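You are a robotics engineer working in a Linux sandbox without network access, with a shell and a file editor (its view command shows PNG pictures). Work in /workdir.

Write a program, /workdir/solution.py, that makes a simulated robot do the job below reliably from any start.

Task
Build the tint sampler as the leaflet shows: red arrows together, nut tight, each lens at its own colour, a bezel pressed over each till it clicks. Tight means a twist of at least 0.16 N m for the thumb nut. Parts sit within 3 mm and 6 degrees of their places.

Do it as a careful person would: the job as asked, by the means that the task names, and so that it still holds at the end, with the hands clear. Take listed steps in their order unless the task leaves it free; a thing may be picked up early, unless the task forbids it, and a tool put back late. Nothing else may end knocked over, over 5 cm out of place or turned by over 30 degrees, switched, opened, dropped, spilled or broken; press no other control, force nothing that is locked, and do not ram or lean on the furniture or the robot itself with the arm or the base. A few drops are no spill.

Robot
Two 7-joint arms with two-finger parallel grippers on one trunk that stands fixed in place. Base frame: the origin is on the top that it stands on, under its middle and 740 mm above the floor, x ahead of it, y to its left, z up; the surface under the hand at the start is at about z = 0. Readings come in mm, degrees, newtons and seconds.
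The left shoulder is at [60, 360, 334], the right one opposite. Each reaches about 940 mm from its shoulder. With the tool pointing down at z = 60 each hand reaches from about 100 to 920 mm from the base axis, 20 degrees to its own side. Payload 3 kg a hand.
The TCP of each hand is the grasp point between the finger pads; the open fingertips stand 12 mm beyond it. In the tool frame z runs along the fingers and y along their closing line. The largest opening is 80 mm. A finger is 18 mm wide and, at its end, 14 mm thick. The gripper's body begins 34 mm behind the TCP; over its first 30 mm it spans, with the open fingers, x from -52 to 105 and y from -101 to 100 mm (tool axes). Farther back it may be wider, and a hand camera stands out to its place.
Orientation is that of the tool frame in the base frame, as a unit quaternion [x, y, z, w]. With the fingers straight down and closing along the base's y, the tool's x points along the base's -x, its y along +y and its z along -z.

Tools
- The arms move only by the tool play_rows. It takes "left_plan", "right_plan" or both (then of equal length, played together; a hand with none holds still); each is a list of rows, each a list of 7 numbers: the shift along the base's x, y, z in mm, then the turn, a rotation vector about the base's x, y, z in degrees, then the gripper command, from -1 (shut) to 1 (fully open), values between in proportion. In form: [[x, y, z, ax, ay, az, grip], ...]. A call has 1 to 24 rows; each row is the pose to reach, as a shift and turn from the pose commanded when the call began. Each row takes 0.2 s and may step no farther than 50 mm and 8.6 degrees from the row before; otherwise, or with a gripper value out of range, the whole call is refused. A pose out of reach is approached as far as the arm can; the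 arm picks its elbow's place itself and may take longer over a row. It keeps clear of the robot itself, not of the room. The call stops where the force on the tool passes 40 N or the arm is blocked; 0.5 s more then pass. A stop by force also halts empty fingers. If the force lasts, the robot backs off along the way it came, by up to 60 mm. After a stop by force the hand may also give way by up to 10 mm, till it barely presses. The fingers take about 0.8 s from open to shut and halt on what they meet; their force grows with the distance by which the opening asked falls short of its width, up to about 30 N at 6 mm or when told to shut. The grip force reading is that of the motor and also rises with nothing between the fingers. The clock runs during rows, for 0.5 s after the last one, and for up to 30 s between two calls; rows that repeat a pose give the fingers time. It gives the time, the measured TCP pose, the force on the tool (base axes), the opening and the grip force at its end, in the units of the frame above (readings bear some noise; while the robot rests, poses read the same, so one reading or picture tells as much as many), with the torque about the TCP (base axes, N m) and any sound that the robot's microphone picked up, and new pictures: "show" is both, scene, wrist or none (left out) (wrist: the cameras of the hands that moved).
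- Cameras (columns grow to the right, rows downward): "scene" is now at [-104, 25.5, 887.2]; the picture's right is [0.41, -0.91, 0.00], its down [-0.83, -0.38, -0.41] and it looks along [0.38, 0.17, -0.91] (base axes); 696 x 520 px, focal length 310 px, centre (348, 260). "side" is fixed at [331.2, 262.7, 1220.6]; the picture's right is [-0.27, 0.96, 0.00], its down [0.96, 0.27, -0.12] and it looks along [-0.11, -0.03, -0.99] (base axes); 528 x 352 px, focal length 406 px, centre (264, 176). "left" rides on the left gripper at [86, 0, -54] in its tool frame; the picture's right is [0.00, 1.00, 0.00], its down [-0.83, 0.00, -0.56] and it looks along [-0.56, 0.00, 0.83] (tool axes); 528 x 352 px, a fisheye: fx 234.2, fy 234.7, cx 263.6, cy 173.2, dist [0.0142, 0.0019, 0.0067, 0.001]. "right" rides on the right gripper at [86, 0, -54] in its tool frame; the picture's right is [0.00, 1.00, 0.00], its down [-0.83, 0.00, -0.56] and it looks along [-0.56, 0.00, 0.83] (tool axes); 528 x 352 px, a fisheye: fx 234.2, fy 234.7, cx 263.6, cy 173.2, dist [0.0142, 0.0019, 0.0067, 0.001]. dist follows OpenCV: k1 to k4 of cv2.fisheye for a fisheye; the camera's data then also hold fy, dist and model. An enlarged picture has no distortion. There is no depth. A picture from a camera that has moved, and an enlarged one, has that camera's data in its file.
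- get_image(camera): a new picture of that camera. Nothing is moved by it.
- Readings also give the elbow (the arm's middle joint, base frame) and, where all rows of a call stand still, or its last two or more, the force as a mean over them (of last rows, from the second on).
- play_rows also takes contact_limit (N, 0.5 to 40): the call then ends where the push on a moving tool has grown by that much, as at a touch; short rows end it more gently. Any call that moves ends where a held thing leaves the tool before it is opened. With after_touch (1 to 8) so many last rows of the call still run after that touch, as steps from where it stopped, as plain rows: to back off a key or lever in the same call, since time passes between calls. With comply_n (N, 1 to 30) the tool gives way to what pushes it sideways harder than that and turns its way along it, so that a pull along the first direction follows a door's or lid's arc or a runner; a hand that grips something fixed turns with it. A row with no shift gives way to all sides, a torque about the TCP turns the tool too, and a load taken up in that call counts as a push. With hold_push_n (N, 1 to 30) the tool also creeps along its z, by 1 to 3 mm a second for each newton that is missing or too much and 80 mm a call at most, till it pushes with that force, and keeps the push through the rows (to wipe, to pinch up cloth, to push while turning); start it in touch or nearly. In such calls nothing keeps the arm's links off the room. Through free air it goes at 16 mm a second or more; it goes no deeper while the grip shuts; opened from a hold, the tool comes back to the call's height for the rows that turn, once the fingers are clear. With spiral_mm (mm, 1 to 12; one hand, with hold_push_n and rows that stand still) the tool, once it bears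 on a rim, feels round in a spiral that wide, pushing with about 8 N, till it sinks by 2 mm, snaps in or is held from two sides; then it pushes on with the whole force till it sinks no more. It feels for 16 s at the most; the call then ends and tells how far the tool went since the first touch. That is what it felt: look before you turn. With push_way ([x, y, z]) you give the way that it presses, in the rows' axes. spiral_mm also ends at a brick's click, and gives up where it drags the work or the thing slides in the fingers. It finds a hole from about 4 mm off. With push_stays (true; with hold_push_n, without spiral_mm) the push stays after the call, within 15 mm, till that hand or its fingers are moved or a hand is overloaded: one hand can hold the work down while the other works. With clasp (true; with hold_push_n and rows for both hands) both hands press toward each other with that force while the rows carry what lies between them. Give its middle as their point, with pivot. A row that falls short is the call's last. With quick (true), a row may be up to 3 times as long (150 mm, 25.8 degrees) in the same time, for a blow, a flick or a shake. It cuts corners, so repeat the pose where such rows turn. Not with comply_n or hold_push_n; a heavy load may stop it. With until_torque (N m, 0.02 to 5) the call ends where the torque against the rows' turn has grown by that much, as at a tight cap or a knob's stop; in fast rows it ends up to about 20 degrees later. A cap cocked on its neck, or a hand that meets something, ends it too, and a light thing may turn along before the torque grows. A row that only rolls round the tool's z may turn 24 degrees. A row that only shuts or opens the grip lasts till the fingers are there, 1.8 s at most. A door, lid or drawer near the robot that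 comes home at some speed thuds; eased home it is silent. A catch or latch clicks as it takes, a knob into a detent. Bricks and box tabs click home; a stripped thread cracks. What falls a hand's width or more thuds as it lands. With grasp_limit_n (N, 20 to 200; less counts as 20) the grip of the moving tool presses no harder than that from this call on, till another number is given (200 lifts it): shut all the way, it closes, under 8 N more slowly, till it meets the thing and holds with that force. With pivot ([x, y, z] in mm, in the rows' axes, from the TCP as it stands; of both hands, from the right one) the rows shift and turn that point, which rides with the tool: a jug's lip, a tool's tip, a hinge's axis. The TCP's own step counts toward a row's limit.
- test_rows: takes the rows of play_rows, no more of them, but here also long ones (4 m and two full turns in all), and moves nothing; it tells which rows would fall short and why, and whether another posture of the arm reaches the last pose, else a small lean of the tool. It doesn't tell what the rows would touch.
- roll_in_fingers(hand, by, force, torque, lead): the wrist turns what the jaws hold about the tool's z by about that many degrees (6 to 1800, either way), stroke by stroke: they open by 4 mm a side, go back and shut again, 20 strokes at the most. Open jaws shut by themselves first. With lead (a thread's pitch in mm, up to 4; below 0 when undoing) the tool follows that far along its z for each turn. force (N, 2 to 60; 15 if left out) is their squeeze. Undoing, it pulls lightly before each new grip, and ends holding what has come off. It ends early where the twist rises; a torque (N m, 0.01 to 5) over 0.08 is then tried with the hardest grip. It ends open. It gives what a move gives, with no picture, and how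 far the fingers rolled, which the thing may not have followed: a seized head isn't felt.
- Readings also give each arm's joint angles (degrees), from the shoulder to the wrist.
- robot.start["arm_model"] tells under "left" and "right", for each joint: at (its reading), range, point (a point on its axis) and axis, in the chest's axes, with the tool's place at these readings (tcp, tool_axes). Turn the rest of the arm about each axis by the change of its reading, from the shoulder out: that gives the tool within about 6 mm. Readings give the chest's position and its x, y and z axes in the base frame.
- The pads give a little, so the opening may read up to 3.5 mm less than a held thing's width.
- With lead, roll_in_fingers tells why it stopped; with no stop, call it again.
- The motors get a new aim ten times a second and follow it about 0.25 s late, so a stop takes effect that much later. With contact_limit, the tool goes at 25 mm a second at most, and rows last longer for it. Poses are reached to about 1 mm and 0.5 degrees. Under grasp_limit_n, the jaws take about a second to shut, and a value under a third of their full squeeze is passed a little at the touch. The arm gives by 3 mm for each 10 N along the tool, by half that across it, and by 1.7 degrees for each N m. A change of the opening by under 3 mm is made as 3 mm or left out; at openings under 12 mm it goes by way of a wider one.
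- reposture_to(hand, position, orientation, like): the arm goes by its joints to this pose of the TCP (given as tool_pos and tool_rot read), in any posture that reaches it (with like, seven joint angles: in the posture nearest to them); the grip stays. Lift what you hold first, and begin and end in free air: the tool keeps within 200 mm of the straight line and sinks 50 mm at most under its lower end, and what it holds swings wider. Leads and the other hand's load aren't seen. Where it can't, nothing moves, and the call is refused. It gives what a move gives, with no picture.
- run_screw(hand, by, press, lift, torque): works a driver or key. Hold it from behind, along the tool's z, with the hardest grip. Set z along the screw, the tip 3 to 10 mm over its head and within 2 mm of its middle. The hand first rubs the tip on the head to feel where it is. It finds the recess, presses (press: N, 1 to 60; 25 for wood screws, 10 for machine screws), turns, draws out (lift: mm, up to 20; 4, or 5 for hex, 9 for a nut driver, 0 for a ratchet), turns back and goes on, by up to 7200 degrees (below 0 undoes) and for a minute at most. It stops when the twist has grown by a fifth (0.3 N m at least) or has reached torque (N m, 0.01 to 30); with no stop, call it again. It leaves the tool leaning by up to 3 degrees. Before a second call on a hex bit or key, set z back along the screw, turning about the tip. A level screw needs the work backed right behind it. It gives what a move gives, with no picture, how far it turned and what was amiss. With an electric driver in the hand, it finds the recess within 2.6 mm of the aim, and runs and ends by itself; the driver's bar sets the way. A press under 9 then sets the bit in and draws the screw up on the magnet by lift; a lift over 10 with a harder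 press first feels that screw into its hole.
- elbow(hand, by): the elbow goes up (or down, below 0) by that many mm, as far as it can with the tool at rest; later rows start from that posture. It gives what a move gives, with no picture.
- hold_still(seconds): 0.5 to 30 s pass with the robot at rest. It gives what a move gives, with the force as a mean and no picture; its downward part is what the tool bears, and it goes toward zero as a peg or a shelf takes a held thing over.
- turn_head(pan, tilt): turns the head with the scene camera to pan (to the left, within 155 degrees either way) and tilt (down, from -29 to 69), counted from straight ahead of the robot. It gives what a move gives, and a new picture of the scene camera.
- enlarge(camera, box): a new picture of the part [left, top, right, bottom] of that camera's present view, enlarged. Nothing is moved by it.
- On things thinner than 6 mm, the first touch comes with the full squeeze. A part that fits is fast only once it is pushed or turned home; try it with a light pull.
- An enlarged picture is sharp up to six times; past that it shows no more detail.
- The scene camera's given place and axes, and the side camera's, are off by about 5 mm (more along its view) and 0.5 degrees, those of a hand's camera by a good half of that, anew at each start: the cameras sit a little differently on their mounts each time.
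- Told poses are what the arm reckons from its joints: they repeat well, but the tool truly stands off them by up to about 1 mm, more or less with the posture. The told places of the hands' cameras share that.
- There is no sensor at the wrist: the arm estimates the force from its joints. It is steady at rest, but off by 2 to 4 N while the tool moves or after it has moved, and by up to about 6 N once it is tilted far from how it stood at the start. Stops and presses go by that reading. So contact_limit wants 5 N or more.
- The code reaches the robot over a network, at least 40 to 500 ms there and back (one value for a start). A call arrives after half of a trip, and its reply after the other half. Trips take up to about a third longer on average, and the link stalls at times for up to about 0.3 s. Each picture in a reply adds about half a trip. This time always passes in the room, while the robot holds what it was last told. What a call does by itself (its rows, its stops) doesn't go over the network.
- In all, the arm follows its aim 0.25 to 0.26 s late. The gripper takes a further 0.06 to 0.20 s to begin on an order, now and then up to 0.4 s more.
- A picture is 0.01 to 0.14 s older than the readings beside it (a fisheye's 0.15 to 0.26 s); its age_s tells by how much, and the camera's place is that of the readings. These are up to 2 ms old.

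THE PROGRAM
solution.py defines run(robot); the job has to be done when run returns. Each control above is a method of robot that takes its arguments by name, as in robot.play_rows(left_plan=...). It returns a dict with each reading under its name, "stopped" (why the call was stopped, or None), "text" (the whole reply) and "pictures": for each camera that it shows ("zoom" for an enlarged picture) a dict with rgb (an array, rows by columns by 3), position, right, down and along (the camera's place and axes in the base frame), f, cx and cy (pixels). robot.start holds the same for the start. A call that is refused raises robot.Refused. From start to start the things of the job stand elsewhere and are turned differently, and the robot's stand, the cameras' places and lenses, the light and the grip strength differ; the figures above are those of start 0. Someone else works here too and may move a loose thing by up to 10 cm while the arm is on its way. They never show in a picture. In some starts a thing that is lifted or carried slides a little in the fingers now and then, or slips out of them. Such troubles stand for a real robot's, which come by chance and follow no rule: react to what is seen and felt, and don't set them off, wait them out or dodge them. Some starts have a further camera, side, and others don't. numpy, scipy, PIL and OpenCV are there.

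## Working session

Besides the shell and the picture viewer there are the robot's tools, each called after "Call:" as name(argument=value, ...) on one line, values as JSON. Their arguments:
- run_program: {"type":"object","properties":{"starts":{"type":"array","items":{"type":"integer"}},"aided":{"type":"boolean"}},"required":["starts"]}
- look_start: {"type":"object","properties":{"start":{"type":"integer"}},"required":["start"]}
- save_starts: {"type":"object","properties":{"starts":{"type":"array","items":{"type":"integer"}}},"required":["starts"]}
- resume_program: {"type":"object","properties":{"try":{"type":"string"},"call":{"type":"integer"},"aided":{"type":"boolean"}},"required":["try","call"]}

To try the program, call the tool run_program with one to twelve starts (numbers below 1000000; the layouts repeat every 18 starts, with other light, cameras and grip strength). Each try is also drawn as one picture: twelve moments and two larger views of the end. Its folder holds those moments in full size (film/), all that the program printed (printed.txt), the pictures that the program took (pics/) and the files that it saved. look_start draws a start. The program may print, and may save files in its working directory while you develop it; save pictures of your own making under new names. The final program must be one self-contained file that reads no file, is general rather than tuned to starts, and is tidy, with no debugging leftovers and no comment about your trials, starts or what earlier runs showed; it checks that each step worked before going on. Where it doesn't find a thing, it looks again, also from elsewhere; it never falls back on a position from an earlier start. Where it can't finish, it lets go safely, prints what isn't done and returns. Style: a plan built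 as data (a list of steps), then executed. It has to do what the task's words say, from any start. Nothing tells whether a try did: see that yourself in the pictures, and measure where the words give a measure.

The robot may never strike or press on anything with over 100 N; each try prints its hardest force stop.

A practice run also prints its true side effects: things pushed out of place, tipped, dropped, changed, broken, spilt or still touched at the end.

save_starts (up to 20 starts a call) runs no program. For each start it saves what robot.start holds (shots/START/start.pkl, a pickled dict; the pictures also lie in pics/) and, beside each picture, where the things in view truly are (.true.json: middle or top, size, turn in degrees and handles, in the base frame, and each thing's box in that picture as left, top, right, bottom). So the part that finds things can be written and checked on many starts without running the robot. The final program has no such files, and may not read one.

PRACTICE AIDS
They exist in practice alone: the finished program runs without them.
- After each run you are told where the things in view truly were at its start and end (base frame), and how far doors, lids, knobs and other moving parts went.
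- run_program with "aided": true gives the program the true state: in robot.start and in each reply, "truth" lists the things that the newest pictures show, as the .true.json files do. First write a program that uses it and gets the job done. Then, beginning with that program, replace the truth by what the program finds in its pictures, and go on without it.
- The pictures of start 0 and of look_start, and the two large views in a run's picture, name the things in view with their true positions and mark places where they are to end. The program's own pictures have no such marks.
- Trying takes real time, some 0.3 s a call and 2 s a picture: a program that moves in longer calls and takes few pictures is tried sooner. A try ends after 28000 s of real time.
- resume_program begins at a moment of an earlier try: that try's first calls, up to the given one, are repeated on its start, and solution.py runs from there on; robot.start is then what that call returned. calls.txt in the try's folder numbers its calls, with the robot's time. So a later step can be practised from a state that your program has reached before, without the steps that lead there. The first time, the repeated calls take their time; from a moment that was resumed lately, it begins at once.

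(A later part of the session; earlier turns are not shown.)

View /workdir/runs/035_start56/film.png

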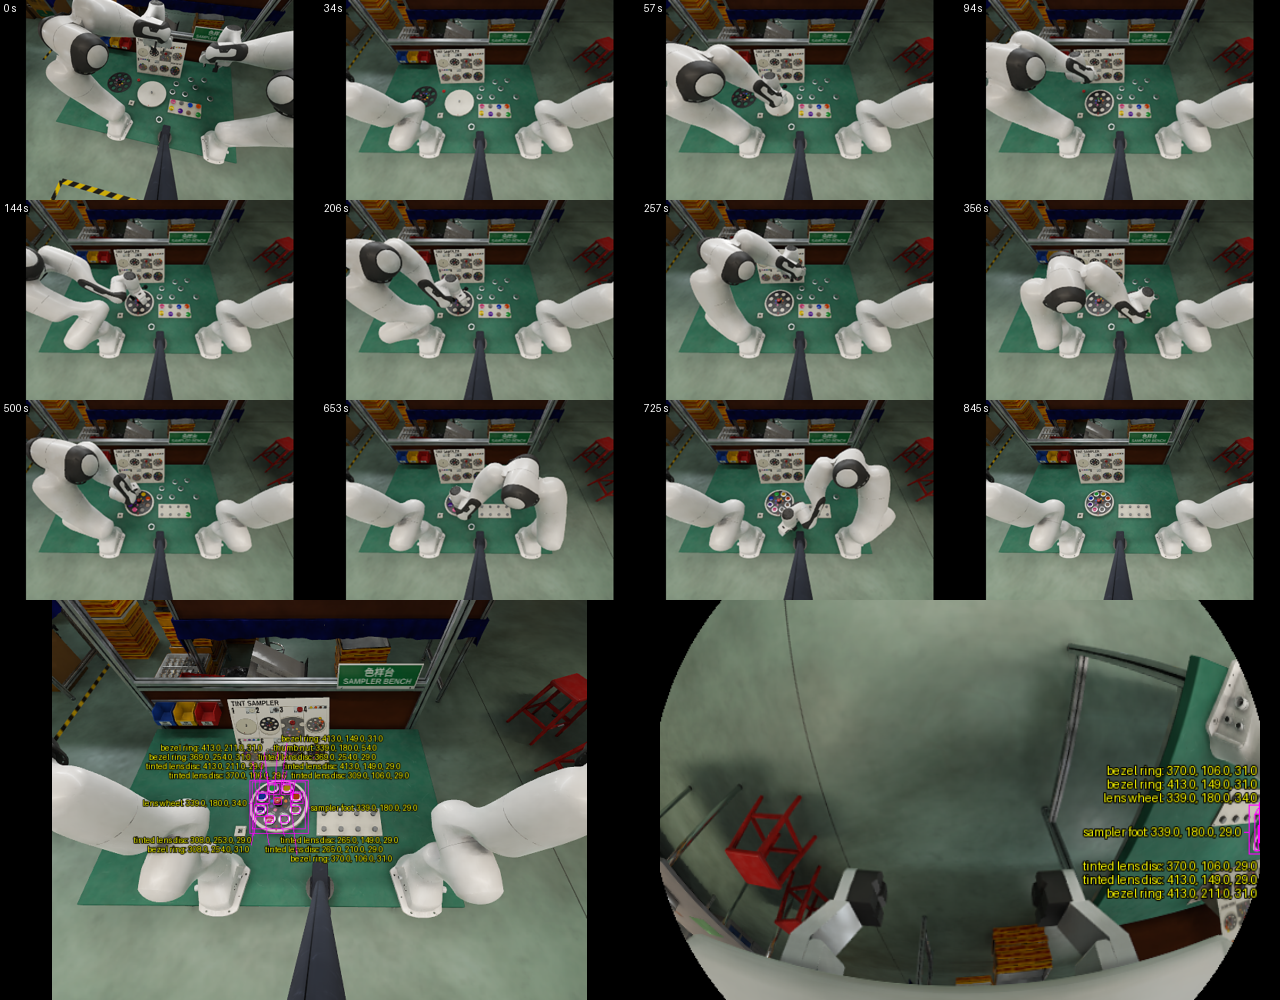

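```bash
cd /workdir; grep -v "screw\|look v" runs/035_start56/trace.txt | awk '/STEP seat the brown/{p=1} p' | grep -v "travel\|wheel \[" | cut -c1-150 | head -150
```

```text
 353.3 == STEP seat the brown lens call 205
 357.6   sight brown lens [ 226.7  -151.12   21.53] yaw 0.0 tilt 0.0 was [ 227.53 -150.46   20.  ] [0.95, 0.95, 0.95] v022_lens
 367.4   hold [ 0.33 -0.1  12.24] tilt 0.1 sup 0.99 w 38.2
 374.4   rock (7, np.float64(1.4573764047992703)) 2.89 xy [-0.05 -0.72] F [-1.8 -1.2  2.9] w 38.2
 378.1   pocket [0.13 0.41 0.48] yaw -0.0 tilt 0.1 0.84 0.72 v024_pocket
 378.1   FIT brown lens [0.29 0.44 2.57] tilt 0.1
 378.1 == STEP seat the grey lens call 222
 383.0   sight grey lens [299.95 -84.9   21.59] yaw 0.0 tilt 0.0 was [299.7  -86.12  20.  ] [0.99, 0.99, 0.99] v025_lens
 388.9    SETBACK reposture_to was refused: it found no way there; nothing moved call 229
 391.5    SETBACK reposture_to was refused: it found no way there; nothing moved call 230
 397.6   hold [ 0.7  -0.08 12.18] tilt 0.3 sup 0.96 w 38.4
 404.6   rock (7, np.float64(1.5186156063474179)) 2.73 xy [ 0.39 -0.37] F [-0.5 -1.2  4.7] w 38.2
 407.6   pocket [-0.08  0.29  0.41] yaw 0.0 tilt 0.0 0.79 0.75 v027_pocket
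 407.6   FIT grey lens [0.05 0.15 3.  ] tilt 0.1
 407.6 == STEP seat the pink lens call 242
 414.4   sight pink lens [300.07 -15.07  21.55] yaw 0.0 tilt 0.0 was [296. -16.  20.] [0.97, 0.96, 0.96] v028_lens
 422.0    SETBACK reposture_to was refused: it found no way there; nothing moved call 250
 424.6    SETBACK reposture_to was refused: it found no way there; nothing moved call 251
 428.9   hold [-0.49  0.03 12.35] tilt 0.7 sup 1.00 w 38.2
 435.8   rock (7, np.float64(1.3428396916792458)) 2.75 xy [-0.61  0.26] F [-2.4 -0.6  7.6] w 38.2
 438.8   pocket [ 0.03 -0.32  0.49] yaw 0.0 tilt 0.0 0.84 0.69 v030_pocket
 438.8   FIT pink lens [0.25 0.72 2.47] tilt 0.3
 438.8 == STEP seat the purple lens call 261
 448.0   sight purple lens [230.07 -85.56  21.62] yaw 0.0 tilt 0.0 was [229.95 -84.9   20.  ] [0.98, 0.98, 0.98] v031_lens
 454.4    SETBACK reposture_to was refused: it found no way there; nothing moved call 269
 457.5    SETBACK reposture_to was refused: it found no way there; nothing moved call 270
 457.5    SETBACK reposture_to was refused: it found no way there; nothing moved call 270
 464.3   hold [ 0.01  0.02 12.77] tilt 0.3 sup 0.99 w 38.1
 471.3   rock (7, np.float64(0.9254687687492591)) 2.14 xy [0.68 0.53] F [-1.7 -0.7  6.5] w 38.1
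 474.2   pocket [ 0.14 -0.13  0.55] yaw 0.0 tilt 0.1 0.81 0.7 v033_pocket
 474.2   FIT purple lens [-0.58 -0.43  2.23] tilt 0.2
 474.2 == STEP seat the blue lens call 282
 482.9   sight blue lens [ 296.49 -157.71   21.31] yaw -0.0 tilt 0.0 was [ 297.07 -158.56   20.  ] [0.99, 0.99, 1.0] v034_lens
 493.4   hold [ 0.11  0.03 12.1 ] tilt 0.7 sup 0.96 w 38.2
 500.3   rock (7, np.float64(1.6015372320126857)) 2.22 xy [0.19 0.  ] F [-1.3 -2.   3.7] w 38.2
 505.0   pocket [-0.13  0.07  0.28] yaw 0.0 tilt 0.0 0.79 0.65 v036_pocket
 505.0   FIT blue lens [ 0.19 -0.29  2.78] tilt 0.2
 505.0 == STEP seat the green lens call 301
 510.2   sight green lens [ 227.02 -228.67   21.55] yaw -0.0 tilt 0.0 was [ 225.49 -226.71   20.  ] [0.97, 0.97, 0.98] v037_lens
 521.3   hold [-0.06 -0.   12.82] tilt 0.3 sup 0.99 w 38.2
 528.2   rock (7, np.float64(0.8789948868446842)) 1.94 xy [0.32 0.14] F [ 0.1 -0.6  3.2] w 38.2
 531.2   pocket [-0.06 -0.01  0.37] yaw -0.0 tilt 0.0 0.8 0.73 v039_pocket
 531.2   FIT green lens [ 0.35 -0.11  1.89] tilt 0.2
 531.2 == STEP press a bezel over the yellow lens call 319
 537.8   sight bezel [ 400.33 -107.05    0.92] yaw -0.0 tilt 0.0 was [ 399.3  -108.58    0.  ] [0.94, 0.94, 0.94] v040_bezel
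 547.1   hold [ 0.55  0.03 13.99] tilt 0.6 sup 0.95 w 50.7
 554.1   rock (7, -0.5) 1.07 xy [ 0.36 -0.07] F [-1.  -0.6  3.1] w 50.7
 556.4    ! call 333 play_rows None snap
 557.2   pressed -0.23 w 50.7
 560.4   sight bezel [413.32 149.98  27.06] yaw -0.0 tilt 0.0 was [413.08 149.37  27.34] [0.9, 0.91, 0.91] v042_bezel
 560.4   FIT bezel [-0.23 -0.62 -0.28] tilt 0.0
 560.4 == STEP press a bezel over the orange lens call 338
 564.1   sight bezel [491.34 -14.41   0.95] yaw -0.0 tilt 0.0 was [491.37 -18.79   0.  ] [0.93, 0.94, 0.88] v043_bezel
 574.0   hold [ 0.15  0.03 14.38] tilt 0.2 sup 0.94 w 51.4
 580.9   rock (7, -0.5) 0.65 xy [0.2  0.19] F [-0.8 -1.   3.9] w 51.2
 583.3    ! call 353 play_rows None snap
 584.1   pressed -0.75 w 51.2
 586.2   sight bezel [369.03 107.29  27.23] yaw -0.0 tilt 0.0 was [369.52 106.58  27.58] [0.97, 0.96, 0.97] v045_bezel
 586.2   FIT bezel [ 0.49 -0.7  -0.35] tilt 0.0
 586.2 == STEP press a bezel over the brown lens call 357
 590.9   sight bezel [ 489.47 -190.59    1.08] yaw -0.0 tilt 0.0 was [ 488.69 -189.31    0.  ] [0.94, 0.94, 0.95] v046_bezel
 603.1   hold [ 0.22 -0.02 14.27] tilt 0.2 sup 0.96 w 51.8
 610.0   rock (7, -0.5) 0.78 xy [ 0.2  -0.49] F [ 0.2 -1.5  3.3] w 52.0
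 612.4    ! call 373 play_rows None snap
 613.2   pressed -0.22 w 52.0
 615.3   sight bezel [309.43 106.39  26.98] yaw -0.0 tilt 0.1 was [308.09 106.92  27.55] [0.95, 0.96, 0.96] v048_bezel
 615.3   FIT bezel [-1.34  0.53 -0.57] tilt 0.1
 615.3 == STEP press a bezel over the grey lens call 377
 630.4   sight bezel [ 585.35 -263.48    0.64] yaw -0.0 tilt 0.0 was [ 584.87 -263.46    0.  ] [0.96, 0.95, 0.94] v049_bezel
 642.3   hold [ 0.39  0.01 14.29] tilt 0.1 sup 0.97 w 51.5
 649.5   rock (7, -0.5) 0.67 xy [-0.05  0.29] F [-0.9 -1.6  3.2] w 50.9
 653.0    ! call 397 play_rows None snap
 653.8   pressed -0.83 w 50.9
 656.0   sight bezel [264.54 150.02  26.72] yaw -0.0 tilt 0.0 was [265.13 149.12  27.14] [0.95, 0.95, 0.95] v051_bezel
 656.0   FIT bezel [ 0.58 -0.9  -0.42] tilt 0.0
 656.0 == STEP press a bezel over the pink lens call 401
 661.0   sight bezel [ 566.16 -142.66    0.79] yaw -0.0 tilt 0.0 was [ 566.8 -142.9    0. ] [0.93, 0.43, 0.9] v052_bezel
 671.2   hold [-0.13 -0.08 13.84] tilt 0.4 sup 0.98 w 52.2
 678.4   rock (7, -0.5) 1.20 xy [0.37 0.77] F [-1.5 -1.7  3.5] w 52.2
 680.7    ! call 417 play_rows None snap
 681.5   pressed 0.10 w 52.2
 683.7   sight bezel [265.57 211.35  26.68] yaw -0.0 tilt 0.0 was [265.36 210.79  26.96] [0.99, 0.99, 0.99] v054_bezel
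 683.7   FIT bezel [-0.2  -0.56 -0.28] tilt 0.0
 683.7 == STEP press a bezel over the purple lens call 421
 689.0   sight bezel [398.86   5.84   0.49] yaw 0.0 tilt 0.0 was [396.65   3.9    0.  ] [0.94, 0.94, 0.43] v055_bezel
 699.9   hold [ 0.57 -0.06 13.33] tilt 0.4 sup 0.89 w 51.5
 707.0   rock (7, -0.5) 0.99 xy [0.14 0.56] F [ 0.1 -1.4  3.4] w 51.2
 711.8    ! call 439 play_rows None snap
 712.5   pressed -1.81 w 50.9
 714.7   sight bezel [308.86 253.82  26.83] yaw -0.0 tilt 0.0 was [309.12 253.61  27.08] [0.97, 0.97, 0.97] v057_bezel
 714.7   FIT bezel [ 0.26 -0.2  -0.25] tilt 0.0
 714.7 == STEP press a bezel over the blue lens call 443
 720.2   sight bezel [128.62  68.22   0.53] yaw -0.0 tilt 0.0 was [133.04  70.51   0.  ] [0.88, 0.88, 0.88, 0.89, 0.89, 0.88, 0.69, 0.65, 0.87] v058_b
 732.6   hold [ 0.34 -0.07 13.77] tilt 0.2 sup 0.95 w 51.4
 739.7   rock (7, -0.5) 2.91 xy [0.1  0.67] F [-1.8 -3.8  8.3] w 51.4
 743.7   hold [ 0.29 -0.06 13.68] tilt 0.4 sup 0.93 w 51.4
 750.6   rock (7, -0.5) 2.53 xy [0.48 0.43] F [-1.4 -2.9  7.2] w 51.4
 753.6   hold [ 0.14 -0.06 13.64] tilt 1.6 sup 0.94 w 51.4
 760.7   rock (7, -0.5) 2.79 xy [-0.28  0.49] F [-1.7 -4.3  7.2] w 51.4
 761.9    SETBACK the bezel does not go over the rim call 471
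 773.6   sight bezel [119.82 159.35   0.64] yaw -0.0 tilt 0.0 was [119.63 159.67   0.  ] [0.94, 0.9, 0.88] v062_bezel
 784.2   hold [-0.36  0.04 14.  ] tilt 0.3 sup 0.95 w 52.0
 791.3   rock (7, -0.5) 0.66 xy [-0.32  0.43] F [-1.9 -2.8  3.3] w 52.0
 794.9    ! call 494 play_rows None snap
 795.6   pressed -0.24 w 52.0
 797.8   sight bezel [368.93 254.42  26.92] yaw -0.0 tilt 0.0 was [369.4  253.91  27.14] [0.95, 0.95, 0.94] v064_bezel
 797.8   FIT bezel [ 0.47 -0.51 -0.22] tilt 0.0
 797.8 == STEP press a bezel over the green lens call 498
 803.7   sight bezel [ 400.6  -323.96    0.93] yaw 0.0 tilt 0.0 was [ 396.12 -323.83    0.  ] [0.9, 0.39, 0.9, 0.91, 0.91, 0.91, 0.41, 0.56, 0.89] v06
 819.8   hold [ 0.01 -0.08 14.17] tilt 0.3 sup 0.97 w 52.0
 827.1   rock (7, -0.5) 0.96 xy [ 0.04 -0.15] F [ 0.2 -1.2  3.3] w 52.0
 830.6    ! call 517 play_rows None snap
 831.4   pressed -0.24 w 52.0
 833.8   sight bezel [412.79 211.01  26.69] yaw -0.0 tilt 0.0 was [413.02 211.26  27.17] [0.87, 0.87, 0.88, 0.85, 0.85, 0.86, 0.6, 0.42, 0.82] v067_be
 833.8   FIT bezel [ 0.23  0.25 -0.48] tilt 0.0
 833.8 == STEP take the hands clear call 521
```

```bash
cd /workdir; grep -v "look v" runs/035_start56/trace.txt | awk '/STEP seat the brown/{exit} 1' | grep -v "wheel \[" | cut -c1-135 | sed 's/ yaw -\?0.0 tilt 0.0//' | head -90; grep -A12 "STEP press a bezel over the blue" runs/035_start56/trace.txt | grep "travel\|wheel"
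```

```text
   0.0 == STEP get the hands ready call 0
  13.7   calibrate True [ 87.6   -0.99 -50.66]
  13.7   calibrate True [ 86.59  -0.04 -55.3 ]
  13.7 == STEP put the wheel on the foot, arrows together call 8
  15.4   round {'foot': [0.89], 'wheel': [0.51], 'nut': [0.79], 'bezel': [0.85, 0.83, 0.82, 0.81, 0.81, 0.79, 0.75], 'lens': [0.89, 0.8
  26.7   travel left merit 1.0 [430. 640. 400.] yaw 210 [ -36.  -17.   -1.  127.   -0.   70. -186.]
  26.7   round {'foot': [0.89], 'wheel': [0.74], 'nut': [0.79], 'bezel': [0.85, 0.83, 0.82, 0.81, 0.81, 0.79, 0.75], 'lens': [0.89, 0.8
  37.3   travel right merit 1.0 [ 432. -639.  400.] yaw 150 [ -36.  -17.   -1.  127.   -0.   70. -187.]
  37.3   round {'foot': [0.89], 'wheel': [0.74], 'nut': [0.79], 'bezel': [0.85, 0.83, 0.82, 0.81, 0.81, 0.79, 0.76], 'lens': [0.89, 0.8
  48.9   travel left merit 1.0 [419. 130. 400.] yaw 180 [  33.  -24.    0.  133.   -0.   71. -147.]
  48.9   round {'foot': [0.95], 'wheel': [0.74], 'nut': [0.85], 'bezel': [0.85, 0.83, 0.82, 0.81, 0.81, 0.79, 0.76, 0.72], 'lens': [0.8
  48.9   survey [('foot', 339.0, 180.0), ('wheel', 401.0, 506.0), ('nut', 455.0, 335.0), ('bezel', 590.0, -269.0), ('bezel', 572.0, -14
  56.8   travel left merit 24.6 [339. 180.  90.] yaw 140 [  38.   -1.   -5.  168.    1.   13. -188.]
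  56.8   sight foot [338.96 180.76   0.4 ] yaw 179.5 tilt 0.0 was [339.06 179.57   0.03] [1.0] v001_foot
  63.6   travel left merit 30.0 [401. 506.  90.] yaw 45 [-14.   3.  -9. 161.   2.  15.  20.]
  79.6   travel left merit 23.2 [339. 181.  90.] yaw 136 [  30.   -1.    2.  168.    0.   13. -191.]
  79.6   hold [ 0.48  0.1  20.04] tilt 0.3 sup 0.82 w 33.8
  87.5   rock (27, -0.5) 0.56 xy [ 0.52 -0.65] F [ 0.7 -1.1  4. ] w 33.8
  91.0   FIT foot [ 0.13 -0.83 -0.37] tilt 0.0
  91.0 == STEP screw the thumb nut tight call 67
  95.3   travel left merit 31.6 [455. 334.  90.] yaw 210 [   3.    6.    1.  157.   -0.   17. -146.]
  95.3   sight nut [454.83 335.82  -0.48] was [455.3  334.85   0.  ] [0.88, 0.88, 0.86, 0.88, 0.88, 0.88, 0.57, 0.86,
 110.0   travel left merit 20.0 [339. 180.  90.] yaw 60 [ 30.  -1.   3. 168.  -0.  13.  93.]
 110.9   hold [-1.37 -0.11 15.9 ] tilt 1.4 sup 0.80 w 29.1
 117.3   rock (6, -1.5) 0.65 xy [ 0.54 -0.66] F [-0.3  1.2  5.8] w 29.1
 117.3   FIT nut [-113.86 -156.59  -56.41] tilt 0.0
 120.5   screw 285.0 z 68.7 Tz 0.2 F [ 1.3  2.  -0.8] [ -11.    6.   37.  167.  -20.    7. -179.]
 131.7   travel left merit 19.8 [340. 180.  90.] yaw 60 [ 23.  -1.  10. 168.   0.  13.  93.]
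 132.7   sight nut [339.92 180.95  53.13] yaw -0.0 tilt 0.5 was [339.79 180.1   55.93] [0.78, 0.81, 0.68, 0.83, 0.84, 0.79, 0.37, 0.42,
 140.6   screw 285.0 z 67.7 Tz 0.13 F [-2.9 -0.2  1.1] [ -27.    9.   50.  165.  -37.   11. -167.]
 153.8   travel left merit 19.8 [340. 180.  90.] yaw 60 [ 24.  -1.   9. 168.   0.  13.  92.]
 154.7   sight nut [339.86 180.72  52.07] was [339.92 180.95  53.13] [0.83, 0.69, 0.78, 0.81, 0.78, 0.64, 0.81, 0.79,
 162.2   screw 285.0 z 67.2 Tz 0.03 F [-2.8 -1.6  0.5] [ -28.    9.   50.  165.  -38.   11. -166.]
 174.4   travel left merit 19.8 [340. 181.  90.] yaw 60 [ 25.  -1.   8. 168.  -0.  13.  93.]
 175.4   sight nut [339.37 180.58  51.09] was [339.86 180.72  52.07] [0.81, 0.78, 0.75, 0.81, 0.79, 0.81, 0.81, 0.81, 
 183.0   screw 285.0 z 66.1 Tz 0.15 F [1.5 0.5 1.4] [ -28.   10.   50.  165.  -40.   11. -164.]
 195.4   travel left merit 19.8 [340. 181.  90.] yaw 60 [ 24.  -1.   9. 168.   1.  13.  92.]
 196.4   sight nut [339.55 180.49  50.44] was [339.37 180.58  51.09] [0.8, 0.81, 0.65, 0.81, 0.78, 0.65, 0.8, 0.67, 0.
 205.8   screw 285.0 z 64.8 Tz 0.1 F [-3.6 -1.   1.3] [ -33.   12.   53.  164.  -46.   13. -160.]
 216.8   travel left merit 19.8 [339. 181.  90.] yaw 60 [ 34.  -1.  -1. 168.   0.  13.  92.]
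 217.8   sight nut [339.26 180.48  49.47] was [339.55 180.49  50.44] [0.81, 0.81, 0.71, 0.83, 0.8, 0.76, 0.42, 0.8, 0.
 226.0   screw 285.0 z 64.1 Tz 0.18 F [-0.7  0.6  1.8] [ -23.   10.   46.  165.  -38.   11. -165.]
 237.0   travel left merit 19.8 [340. 180.  90.] yaw 60 [ 21.  -1.  12. 168.   0.  14.  92.]
 238.0   sight nut [339.6  180.77  48.02] was [339.26 180.48  49.47] [0.81, 0.78, 0.69, 0.8, 0.82, 0.78, 0.46, 0.46, 
 249.3   screw 285.0 z 63.5 Tz 0.14 F [-3.6 -0.1 -0.4] [ -36.   14.   55.  163.  -52.   14. -155.]
 259.5   travel left merit 19.8 [340. 181.  90.] yaw 60 [ 37.  -1.  -5. 168.  -1.  13.  93.]
 260.5   sight nut [339.15 180.83  47.17] was [339.6  180.77  48.02] [0.83, 0.76, 0.8, 0.83, 0.84, 0.8, 0.48, 0.5, 0.
 268.9    ! call 147 play_rows stopped in row 13 (left hand): the torque grew by the amount asked; the commanded pose is now the measur
 268.9   screw 285.0 z 62.7 Tz 0.08 F [-0.4  0.6  1.2] [ -25.   11.   47.  164.  -42.   11. -157.]
 279.4   travel left merit 19.8 [340. 181.  90.] yaw 60 [ 34.  -1.  -1. 168.  -1.  13.  93.]
 280.4   sight nut [339.11 180.67  46.36] was [339.15 180.83  47.17] [0.83, 0.81, 0.78, 0.83, 0.81, 0.83, 0.51, 0.49, 
 284.6   screw 5.0 z 62.2 Tz 0.13 F [-1.7 -0.7  1.6] [ 33.   6.  -0. 167.  -1.   7.  89.]
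 285.4   screw 5.0 z 62.1 Tz 0.09 F [-0.8  0.7  0.1] [ 32.   6.   1. 167.  -2.   7.  84.]
 286.2   screw 5.0 z 61.9 Tz 0.06 F [ 0.1 -0.4  0.5] [ 30.   6.   2. 167.  -1.   8.  79.]
 287.0   screw 5.0 z 61.9 Tz 0.08 F [ 0.9 -0.9 -0.3] [ 29.   6.   3. 167.  -2.   8.  74.]
 289.5   screw 5.0 z 61.9 Tz 0.33 F [-0.9 -0.3 -0.3] [ 28.   6.   4. 167.  -3.   8.  70.]
 290.2   screw 5.0 z 61.9 Tz 0.29 F [-0.8 -1.9  0.6] [ 28.   6.   4. 167.  -3.   8.  66.]
 291.0   screw 5.0 z 61.9 Tz 0.33 F [-0.6 -1.8  0. ] [ 27.   6.   5. 167.  -4.   7.  61.]
 291.8   screw 5.0 z 61.8 Tz 0.54 F [ 1.  -1.2  0.6] [ 26.   6.   6. 167.  -5.   7.  57.]
 292.7   screw 5.0 z 62.0 Tz 0.56 F [ 0.5 -1.4  0.8] [ 25.   6.   6. 167.  -6.   7.  52.]
 299.4   travel left merit 19.8 [340. 181.  90.] yaw 60 [ 29.  -1.   4. 168.   0.  14.  93.]
 300.4   sight nut [339.17 180.95  46.6 ] was [339.11 180.67  46.36] [0.82, 0.8, 0.76, 0.83, 0.82, 0.83, 0.5, 0.49, 0.
 300.4 == STEP seat the yellow lens call 172
 303.7   travel left merit 26.7 [245. -15.  90.] yaw 15 [ 62.   9.   1. 152.  -1.  19.  79.]
 304.6   sight yellow lens [239.23 -10.09  21.35] was [246. -15.  20.] [0.98, 0.98, 0.97] v016_lens
 317.9   travel left merit 29.8 [414. 149.  90.] yaw 180 [  25.    8.    6.  154.   -2.   18. -148.]
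 318.9   hold [ 0.21 -0.   11.93] tilt 0.2 sup 1.00 w 38.2
 325.9   rock (7, np.float64(1.771956538914815)) 2.35 xy [0.5  0.32] F [-1.9 -0.5  3.5] w 38.2
 328.9   pocket [ 0.21 -0.11  0.46] 0.77 0.75 v018_pocket
 328.9   FIT yellow lens [-0.06 -0.41  2.01] tilt 0.2
 328.9 == STEP seat the orange lens call 189
 332.4   travel left merit 27.4 [ 300. -224.   90.] yaw 135 [  65.   34.    3.  109.   -3.   38. -155.]
 333.7   sight orange lens [ 300.53 -225.46   21.44] was [ 300.23 -224.09   20.  ] [0.98, 0.98, 0.97] v019_lens
 342.5   travel left merit 29.2 [369. 107.  90.] yaw 255 [ 39.   6.   0. 156.   0.  17. -66.]
 343.5   hold [-0.25  0.05 12.  ] tilt 0.3 sup 0.99 w 38.2
 350.4   rock (7, np.float64(1.7005933641467557)) 2.94 xy [ 0.06 -0.99] F [-0.9 -1.5  3.4] w 38.2
 353.3   pocket [-0.26  0.14  0.43] 0.79 0.75 v021_pocket
 353.3   FIT orange lens [0.04 0.65 2.94] tilt 0.4
 719.3   travel right merit 29.8 [133.  71.  90.] yaw 225 [  17.   22.   56.  147.  -43.   27. -114.]
 731.6   travel right merit 25.9 [370. 253.  90.] yaw 180 [  62.   42.    2.   94.   -1.   44. -116.]
 732.6   wheel [337.93 179.64  22.42] yaw 179.0 tilt 0.0 sup 0.75
 741.7   travel right merit 26.4 [370. 254.  90.] yaw 180 [  62.   42.    1.   94.   -1.   44. -116.]
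 743.7   wheel [338.26 179.9   22.99] yaw 179.3 tilt 0.0 sup 0.73
```

Call:
run_program(starts=[54,60,62,63,64,71])

```text
start 54: the program ran to its end; ended at 1038 s after 599 calls; force stops 0; side effects: ts bezel0 is still touched; picture: runs/036_start54/film.png
truly, at the start (base frame, mm): sampler foot middle [290.0, 230.0, 29.0], turned -90.0 degrees; lens wheel middle [211.0, 591.0, 12.0], turned 141.0 degrees; tinted lens disc middle [246.0, -30.0, 23.0], turned -88.0 degrees; tinted lens disc middle [180.0, -105.0, 23.0], turned -90.0 degrees; tinted lens disc middle [253.0, -179.0, 23.0], turned -91.0 degrees; tinted lens disc middle [174.0, 32.0, 23.0], turned -85.0 degrees; tinted lens disc middle [180.0, -182.0, 23.0], turned -93.0 degrees; tinted lens disc middle [253.0, -105.0, 23.0], turned -90.0 degrees; tinted lens disc middle [185.0, -39.0, 23.0], turned -85.0 degrees; tinted lens disc middle [247.0, 42.0, 23.0], turned -94.0 degrees; thumb nut middle [442.0, 387.0, 8.0], turned 170.0 degrees; bezel ring middle [74.0, 219.0, 5.0], turned 114.0 degrees; bezel ring middle [424.0, -31.0, 5.0], turned -93.0 degrees; bezel ring middle [103.0, 67.0, 5.0], turned 49.0 degrees; bezel ring middle [399.0, -243.0, 5.0], turned 168.0 degrees; bezel ring middle [417.0, -120.0, 5.0], turned 24.0 degrees
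truly, at the end (base frame, mm): sampler foot middle [291.0, 230.0, 29.0], turned -90.0 degrees; lens wheel middle [291.0, 230.0, 34.0], turned -91.0 degrees; tinted lens disc middle [216.0, 200.0, 29.0], turned -148.0 degrees; tinted lens disc middle [259.0, 156.0, 29.0], turned 74.0 degrees; tinted lens disc middle [320.0, 155.0, 29.0], turned 119.0 degrees; tinted lens disc middle [364.0, 199.0, 29.0], turned -146.0 degrees; tinted lens disc middle [365.0, 259.0, 29.0], turned 176.0 degrees; tinted lens disc middle [322.0, 303.0, 29.0], turned -15.0 degrees; tinted lens disc middle [261.0, 304.0, 29.0], turned -55.0 degrees; tinted lens disc middle [217.0, 261.0, 29.0], turned -20.0 degrees; thumb nut middle [291.0, 230.0, 54.0], turned -25.0 degrees; bezel ring middle [74.0, 219.0, 80.0], turned 114.0 degrees; bezel ring middle [320.0, 156.0, 31.0], turned -93.0 degrees; bezel ring middle [103.0, 67.0, 5.0], turned 49.0 degrees; bezel ring middle [216.0, 200.0, 31.0], turned 1.0 degrees; bezel ring middle [259.0, 157.0, 31.0], turned 25.0 degrees
press a bezel over the pink lens: reposture_to was refused: it found no way there; nothing moved
press a bezel over the pink lens: reposture_to was refused: it found no way there; nothing moved
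press a bezel over the pink lens: reposture_to was refused: it found no way there; nothing moved
press a bezel over the pink lens: reposture_to was refused: it found no way there; nothing moved
press a bezel over the pink lens: reposture_to was refused: it found no way there; nothing moved
press a bezel over the pink lens: reposture_to was refused: it found no way there; nothing moved
press a bezel over the pink lens: there is no clear route for the left arm
press a bezel over the pink lens: there is no clear route for the left arm
take the hands clear: there is no clear route for the left arm
take the hands clear: there is no clear route for the left arm
take the hands clear: there is no clear route for the left arm
take the hands clear: there is no clear route for the left arm
take the hands clear: there is no clear route for the left arm
take the hands clear: there is no clear route for the left arm
take the hands clear: there is no clear route for the left arm
take the hands clear: there is no clear route for the left arm
Not done: press a bezel over the pink lens; press a bezel over the purple lens; press a bezel over the blue lens; press a bezel over the green lens

start 60: the program ran to its end; ended at 1327 s after 841 calls; force stops 4, the hardest at 48 N; side effects: none; picture: runs/036_start60/film.png
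truly, at the start (base frame, mm): sampler foot middle [340.0, 180.0, 29.0], turned -90.0 degrees; lens wheel middle [342.0, 540.0, 12.0], turned 104.0 degrees; tinted lens disc middle [307.0, -87.0, 23.0], turned -86.0 degrees; tinted lens disc middle [231.0, -148.0, 23.0], turned -94.0 degrees; tinted lens disc middle [300.0, -225.0, 23.0], turned -90.0 degrees; tinted lens disc middle [231.0, -17.0, 23.0], turned -96.0 degrees; tinted lens disc middle [231.0, -226.0, 23.0], turned -94.0 degrees; tinted lens disc middle [295.0, -152.0, 23.0], turned -89.0 degrees; tinted lens disc middle [230.0, -85.0, 23.0], turned -90.0 degrees; tinted lens disc middle [295.0, -18.0, 23.0], turned -98.0 degrees; thumb nut middle [518.0, 292.0, 8.0], turned 105.0 degrees; bezel ring middle [541.0, -62.0, 5.0], turned -129.0 degrees; bezel ring middle [386.0, -87.0, 5.0], turned -90.0 degrees; bezel ring middle [457.0, -246.0, 5.0], turned -69.0 degrees; bezel ring middle [347.0, -302.0, 5.0], turned -107.0 degrees; bezel ring middle [427.0, -1.0, 5.0], turned 142.0 degrees
truly, at the end (base frame, mm): sampler foot middle [339.0, 180.0, 29.0], turned -90.0 degrees; lens wheel middle [339.0, 180.0, 34.0], turned -93.0 degrees; tinted lens disc middle [264.0, 153.0, 29.0], turned 137.0 degrees; tinted lens disc middle [305.0, 108.0, 29.0], turned -114.0 degrees; tinted lens disc middle [366.0, 105.0, 29.0], turned -62.0 degrees; tinted lens disc middle [411.0, 146.0, 29.0], turned 127.0 degrees; tinted lens disc middle [414.0, 207.0, 29.0], turned 24.0 degrees; tinted lens disc middle [372.0, 252.0, 29.0], turned -91.0 degrees; tinted lens disc middle [311.0, 255.0, 29.0], turned -77.0 degrees; tinted lens disc middle [266.0, 214.0, 29.0], turned 51.0 degrees; thumb nut middle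 [339.0, 180.0, 54.0], turned 75.0 degrees; bezel ring middle [305.0, 108.0, 31.0], turned -34.0 degrees; bezel ring middle [263.0, 153.0, 31.0], turned -124.0 degrees; bezel ring middle [266.0, 214.0, 31.0], turned 61.0 degrees; bezel ring middle [366.0, 105.0, 31.0], turned -154.0 degrees; bezel ring middle [373.0, 252.0, 31.0], turned -4.0 degrees
press a bezel over the yellow lens: the bezel did not click
press a bezel over the yellow lens: the bezel does not go over the rim
press a bezel over the brown lens: the bezel does not go over the rim
press a bezel over the brown lens: the bezel did not click
press a bezel over the brown lens: the bezel did not click
press a bezel over the purple lens: the bezel did not click
press a bezel over the purple lens: the bezel does not go over the rim
press a bezel over the green lens: reposture_to was refused: it found no way there; nothing moved
press a bezel over the green lens: reposture_to was refused: it found no way there; nothing moved
press a bezel over the green lens: reposture_to was refused: it found no way there; nothing moved
press a bezel over the green lens: reposture_to was refused: it found no way there; nothing moved
press a bezel over the green lens: reposture_to was refused: it found no way there; nothing moved
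The tint sampler is built.

start 62: the program ran to its end; ended at 734 s after 356 calls; force stops 9, the hardest at 143 N; side effects: none; picture: runs/036_start62/film.png
truly, at the start (base frame, mm): sampler foot middle [248.0, 257.0, 29.0], turned -91.0 degrees; lens wheel middle [178.0, 681.0, 12.0], turned 8.0 degrees; tinted lens disc middle [205.0, 8.0, 23.0], turned -95.0 degrees; tinted lens disc middle [140.0, -62.0, 23.0], turned -96.0 degrees; tinted lens disc middle [200.0, -125.0, 23.0], turned -90.0 degrees; tinted lens disc middle [124.0, 76.0, 23.0], turned -86.0 degrees; tinted lens disc middle [126.0, -123.0, 23.0], turned -90.0 degrees; tinted lens disc middle [205.0, -61.0, 23.0], turned -85.0 degrees; tinted lens disc middle [130.0, 15.0, 23.0], turned -90.0 degrees; tinted lens disc middle [196.0, 79.0, 23.0], turned -99.0 degrees; thumb nut middle [274.0, 473.0, 8.0], turned 99.0 degrees; bezel ring middle [423.0, 54.0, 5.0], turned -24.0 degrees; bezel ring middle [254.0, -19.0, 5.0], turned 93.0 degrees; bezel ring middle [-32.0, 162.0, 5.0], turned -119.0 degrees; bezel ring middle [288.0, -110.0, 5.0], turned -87.0 degrees; bezel ring middle [334.0, -31.0, 5.0], turned -77.0 degrees
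truly, at the end (base frame, mm): sampler foot middle [248.0, 256.0, 29.0], turned -91.0 degrees; lens wheel middle [248.0, 256.0, 34.0], turned -94.0 degrees; tinted lens disc middle [173.0, 230.0, 29.0], turned -65.0 degrees; tinted lens disc middle [213.0, 184.0, 29.0], turned 164.0 degrees; tinted lens disc middle [274.0, 180.0, 29.0], turned 120.0 degrees; tinted lens disc middle [320.0, 221.0, 29.0], turned 169.0 degrees; tinted lens disc middle [126.0, -123.0, 23.0], turned -90.0 degrees; tinted lens disc middle [205.0, -61.0, 23.0], turned -85.0 degrees; tinted lens disc middle [130.0, 15.0, 23.0], turned -90.0 degrees; tinted lens disc middle [81.0, 160.0, 3.0], turned -129.0 degrees; thumb nut middle [248.0, 256.0, 54.0], turned -94.0 degrees; bezel ring middle [423.0, 54.0, 5.0], turned -24.0 degrees; bezel ring middle [254.0, -19.0, 5.0], turned 93.0 degrees; bezel ring middle [-32.0, 162.0, 5.0], turned -119.0 degrees; bezel ring middle [288.0, -110.0, 5.0], turned -87.0 degrees; bezel ring middle [334.0, -31.0, 5.0], turned -77.0 degrees
screw the thumb nut tight: the right arm did not reach its posture: stopped (right hand): the force on the tool passed its limit at 50 N (the readings are from after the stop); the commanded pose is now the measured one
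screw the thumb nut tight: the right arm did not reach its posture: stopped (right hand): the force on the tool passed its limit at 50 N (the readings are from after the stop); the commanded pose is now the measured one
seat the pink lens: the right arm did not reach its posture: stopped (right hand): the force on the tool passed its limit at 143 N (the readings are from after the stop); the commanded pose is now the measured one
seat the pink lens: the right arm did not reach its posture: stopped (right hand): the force on the tool passed its limit at 40 N (the readings are from after the stop); the commanded pose is now the measured one
seat the pink lens: the right arm did not reach its posture: stopped (right hand): the force on the tool passed its limit at 40 N (the readings are from after the stop); the commanded pose is now the measured one
seat the pink lens: the right arm did not reach its posture: stopped (right hand): the force on the tool passed its limit at 40 N (the readings are from after the stop); the commanded pose is now the measured one
seat the pink lens: the right arm did not reach its posture: stopped (right hand): the force on the tool passed its limit at 40 N (the readings are from after the stop); the commanded pose is now the measured one
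seat the pink lens: the right arm did not reach its posture: stopped (right hand): the force on the tool passed its limit at 48 N (the readings are from after the stop); the commanded pose is now the measured one
seat the pink lens: the right arm did not reach its posture: stopped (right hand): the force on the tool passed its limit at 53 N (the readings are from after the stop); the commanded pose is now the measured one
seat the pink lens: no hand can bring the pink lens to its place
Not done: seat the pink lens; seat the purple lens; seat the blue lens; seat the green lens; press a bezel over the yellow lens; press a bezel over the orange lens; press a bezel over the brown lens; press a bezel over the grey lens; press a bezel over the pink lens; press a bezel over the purple lens; press a bezel over the blue lens; press a bezel over the green lens

start 63: the program ran to its end; ended at 925 s after 616 calls; force stops 0; side effects: none; picture: runs/036_start63/film.png
truly, at the start (base frame, mm): sampler foot middle [290.0, -270.0, 29.0], turned -90.0 degrees; lens wheel middle [286.0, 71.0, 12.0], turned 87.0 degrees; tinted lens disc middle [253.0, -534.0, 23.0], turned -92.0 degrees; tinted lens disc middle [186.0, -600.0, 23.0], turned -83.0 degrees; tinted lens disc middle [250.0, -675.0, 23.0], turned -90.0 degrees; tinted lens disc middle [174.0, -458.0, 23.0], turned -91.0 degrees; tinted lens disc middle [180.0, -675.0, 23.0], turned -90.0 degrees; tinted lens disc middle [250.0, -605.0, 23.0], turned -90.0 degrees; tinted lens disc middle [184.0, -541.0, 23.0], turned -87.0 degrees; tinted lens disc middle [245.0, -465.0, 23.0], turned -97.0 degrees; thumb nut middle [482.0, -105.0, 8.0], turned 17.0 degrees; bezel ring middle [-1.0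, -491.0, 5.0], turned -45.0 degrees; bezel ring middle [487.0, -507.0, 5.0], turned 173.0 degrees; bezel ring middle [42.0, -707.0, 5.0], turned 94.0 degrees; bezel ring middle [327.0, -476.0, 5.0], turned -61.0 degrees; bezel ring middle [411.0, -476.0, 5.0], turned -93.0 degrees
truly, at the end (base frame, mm): sampler foot middle [290.0, -270.0, 29.0], turned -90.0 degrees; lens wheel middle [289.0, -270.0, 34.0], turned -90.0 degrees; tinted lens disc middle [253.0, -534.0, 23.0], turned -92.0 degrees; tinted lens disc middle [81.0, -160.0, 3.0], turned 20.0 degrees; tinted lens disc middle [320.0, -344.0, 29.0], turned 120.0 degrees; tinted lens disc middle [363.0, -301.0, 29.0], turned -61.0 degrees; tinted lens disc middle [180.0, -675.0, 23.0], turned -90.0 degrees; tinted lens disc middle [250.0, -605.0, 23.0], turned -90.0 degrees; tinted lens disc middle [184.0, -541.0, 23.0], turned -87.0 degrees; tinted lens disc middle [245.0, -465.0, 23.0], turned -97.0 degrees; thumb nut middle [290.0, -270.0, 54.0], turned -11.0 degrees; bezel ring middle [-1.0, -491.0, 5.0], turned -45.0 degrees; bezel ring middle [487.0, -507.0, 5.0], turned 173.0 degrees; bezel ring middle [42.0, -707.0, 5.0], turned 94.0 degrees; bezel ring middle [327.0, -476.0, 5.0], turned -61.0 degrees; bezel ring middle [411.0, -476.0, 5.0], turned -93.0 degrees
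screw the thumb nut tight: the nut did not go onto the stud
screw the thumb nut tight: the nut did not go onto the stud
seat the brown lens: no hand can bring the brown lens to its place
seat the brown lens: no hand can bring the brown lens to its place
seat the brown lens: no hand can bring the brown lens to its place
seat the brown lens: no hand can bring the brown lens to its place
seat the brown lens: no hand can bring the brown lens to its place
seat the brown lens: no hand can bring the brown lens to its place
seat the brown lens: reposture_to was refused: it found no way there; nothing moved
seat the brown lens: reposture_to was refused: it found no way there; nothing moved
Not done: seat the brown lens; seat the grey lens; seat the pink lens; seat the purple lens; seat the blue lens; seat the green lens; press a bezel over the yellow lens; press a bezel over the orange lens; press a bezel over the brown lens; press a bezel over the grey lens; press a bezel over the pink lens; press a bezel over the purple lens; press a bezel over the blue lens; press a bezel over the green lens

start 64: the program ran to its end; ended at 295 s after 163 calls; force stops 0; side effects: none; picture: runs/036_start64/film.png
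truly, at the start (base frame, mm): sampler foot middle [340.0, 280.0, 29.0], turned -90.0 degrees; lens wheel middle [240.0, 628.0, 12.0], turned -55.0 degrees; tinted lens disc middle [295.0, 24.0, 23.0], turned -97.0 degrees; tinted lens disc middle [237.0, -48.0, 23.0], turned -101.0 degrees; tinted lens disc middle [299.0, -125.0, 23.0], turned -88.0 degrees; tinted lens disc middle [230.0, 85.0, 23.0], turned -90.0 degrees; tinted lens disc middle [238.0, -132.0, 23.0], turned -87.0 degrees; tinted lens disc middle [300.0, -55.0, 23.0], turned -90.0 degrees; tinted lens disc middle [228.0, 12.0, 23.0], turned -95.0 degrees; tinted lens disc middle [304.0, 86.0, 23.0], turned -92.0 degrees; thumb nut middle [476.0, 473.0, 8.0], turned -85.0 degrees; bezel ring middle [135.0, 227.0, 5.0], turned 136.0 degrees; bezel ring middle [165.0, -84.0, 5.0], turned 100.0 degrees; bezel ring middle [535.0, -81.0, 5.0], turned 104.0 degrees; bezel ring middle [428.0, 25.0, 5.0], turned 16.0 degrees; bezel ring middle [368.0, -97.0, 5.0], turned 12.0 degrees
truly, at the end (base frame, mm): sampler foot middle [337.0, 272.0, 29.0], turned -90.0 degrees; lens wheel middle [337.0, 272.0, 34.0], turned -91.0 degrees; tinted lens disc middle [295.0, 24.0, 23.0], turned -97.0 degrees; tinted lens disc middle [237.0, -48.0, 23.0], turned -101.0 degrees; tinted lens disc middle [299.0, -125.0, 23.0], turned -88.0 degrees; tinted lens disc middle [230.0, 85.0, 23.0], turned -90.0 degrees; tinted lens disc middle [238.0, -132.0, 23.0], turned -87.0 degrees; tinted lens disc middle [300.0, -55.0, 23.0], turned -90.0 degrees; tinted lens disc middle [228.0, 12.0, 23.0], turned -95.0 degrees; tinted lens disc middle [304.0, 86.0, 23.0], turned -92.0 degrees; thumb nut middle [337.0, 272.0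, 56.0], turned 104.0 degrees; bezel ring middle [135.0, 227.0, 5.0], turned 136.0 degrees; bezel ring middle [165.0, -84.0, 5.0], turned 100.0 degrees; bezel ring middle [535.0, -81.0, 5.0], turned 104.0 degrees; bezel ring middle [428.0, 25.0, 5.0], turned 16.0 degrees; bezel ring middle [368.0, -97.0, 5.0], turned 12.0 degrees
screw the thumb nut tight: the nut has come off the stud
screw the thumb nut tight: the nut lies at its seat
screw the thumb nut tight: the nut has come off the stud
screw the thumb nut tight: the nut lies at its seat
screw the thumb nut tight: the nut has come off the stud
screw the thumb nut tight: the right hand stopped: stopped in row 1 (right hand): the force on the tool changed by as much as was asked; the commanded pose now lies on the row's line, as far along as the tool got
screw the thumb nut tight: the right hand stopped: stopped in row 1 (right hand): the force on the tool changed by as much as was asked; the commanded pose now lies on the row's line, as far along as the tool got
screw the thumb nut tight: the right hand stopped: stopped in row 1 (right hand): the force on the tool changed by as much as was asked; the commanded pose now lies on the row's line, as far along as the tool got
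Not done: screw the thumb nut tight; seat the yellow lens; seat the orange lens; seat the brown lens; seat the grey lens; seat the pink lens; seat the purple lens; seat the blue lens; seat the green lens; press a bezel over the yellow lens; press a bezel over the orange lens; press a bezel over the brown lens; press a bezel over the grey lens; press a bezel over the pink lens; press a bezel over the purple lens; press a bezel over the blue lens; press a bezel over the green lens

start 71: the program ran to its end; ended at 1260 s after 781 calls; force stops 0; side effects: none; picture: runs/036_start71/film.png
truly, at the start (base frame, mm): sampler foot middle [361.0, 164.0, 29.0], turned -91.0 degrees; lens wheel middle [269.0, 512.0, 12.0], turned 108.0 degrees; tinted lens disc middle [295.0, -87.0, 23.0], turned -91.0 degrees; tinted lens disc middle [230.0, -155.0, 23.0], turned -90.0 degrees; tinted lens disc middle [297.0, -222.0, 23.0], turned -90.0 degrees; tinted lens disc middle [227.0, -18.0, 23.0], turned -81.0 degrees; tinted lens disc middle [232.0, -229.0, 23.0], turned -96.0 degrees; tinted lens disc middle [300.0, -155.0, 23.0], turned -90.0 degrees; tinted lens disc middle [230.0, -85.0, 23.0], turned -90.0 degrees; tinted lens disc middle [295.0, -11.0, 23.0], turned -96.0 degrees; thumb nut middle [452.0, 325.0, 8.0], turned -92.0 degrees; bezel ring middle [114.0, -211.0, 5.0], turned 159.0 degrees; bezel ring middle [355.0, -291.0, 5.0], turned -108.0 degrees; bezel ring middle [141.0, -33.0, 5.0], turned -22.0 degrees; bezel ring middle [247.0, -370.0, 5.0], turned 65.0 degrees; bezel ring middle [414.0, -81.0, 5.0], turned -70.0 degrees
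truly, at the end (base frame, mm): sampler foot middle [361.0, 164.0, 29.0], turned -91.0 degrees; lens wheel middle [361.0, 164.0, 34.0], turned -88.0 degrees; tinted lens disc middle [288.0, 131.0, 29.0], turned -58.0 degrees; tinted lens disc middle [332.0, 89.0, 29.0], turned -102.0 degrees; tinted lens disc middle [393.0, 91.0, 29.0], turned -56.0 degrees; tinted lens disc middle [435.0, 136.0, 29.0], turned 148.0 degrees; tinted lens disc middle [433.0, 197.0, 29.0], turned -98.0 degrees; tinted lens disc middle [388.0, 239.0, 29.0], turned -11.0 degrees; tinted lens disc middle [327.0, 236.0, 29.0], turned -147.0 degrees; tinted lens disc middle [286.0, 192.0, 29.0], turned -17.0 degrees; thumb nut middle [361.0, 164.0, 54.0], turned -64.0 degrees; bezel ring middle [80.0, 161.0, 5.0], turned -172.0 degrees; bezel ring middle [480.0, 1.0, 5.0], turned 89.0 degrees; bezel ring middle [122.0, -120.0, 5.0], turned 177.0 degrees; bezel ring middle [247.0, -370.0, 5.0], turned 65.0 degrees; bezel ring middle [394.0, 91.0, 31.0], turned -117.0 degrees
press a bezel over the yellow lens: the bezel did not click
press a bezel over the orange lens: the bezel did not click
press a bezel over the brown lens: the bezel does not go over the rim
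press a bezel over the brown lens: reposture_to was refused: it found no way there; nothing moved
press a bezel over the brown lens: the left arm did not reach its posture: stopped (left hand): the held thing left the tool; the commanded pose is now the measured one
press a bezel over the brown lens: the bezel does not go over the rim
press a bezel over the brown lens: the right arm did not reach its posture: stopped (right hand): the held thing left the tool; the commanded pose is now the measured one
press a bezel over the brown lens: the bezel did not click
press a bezel over the brown lens: the left arm did not reach its posture: stopped (left hand): the held thing left the tool; the commanded pose is now the measured one
press a bezel over the brown lens: the bezel did not click
Not done: press a bezel over the brown lens; press a bezel over the grey lens; press a bezel over the pink lens; press a bezel over the purple lens; press a bezel over the blue lens; press a bezel over the green lens
```

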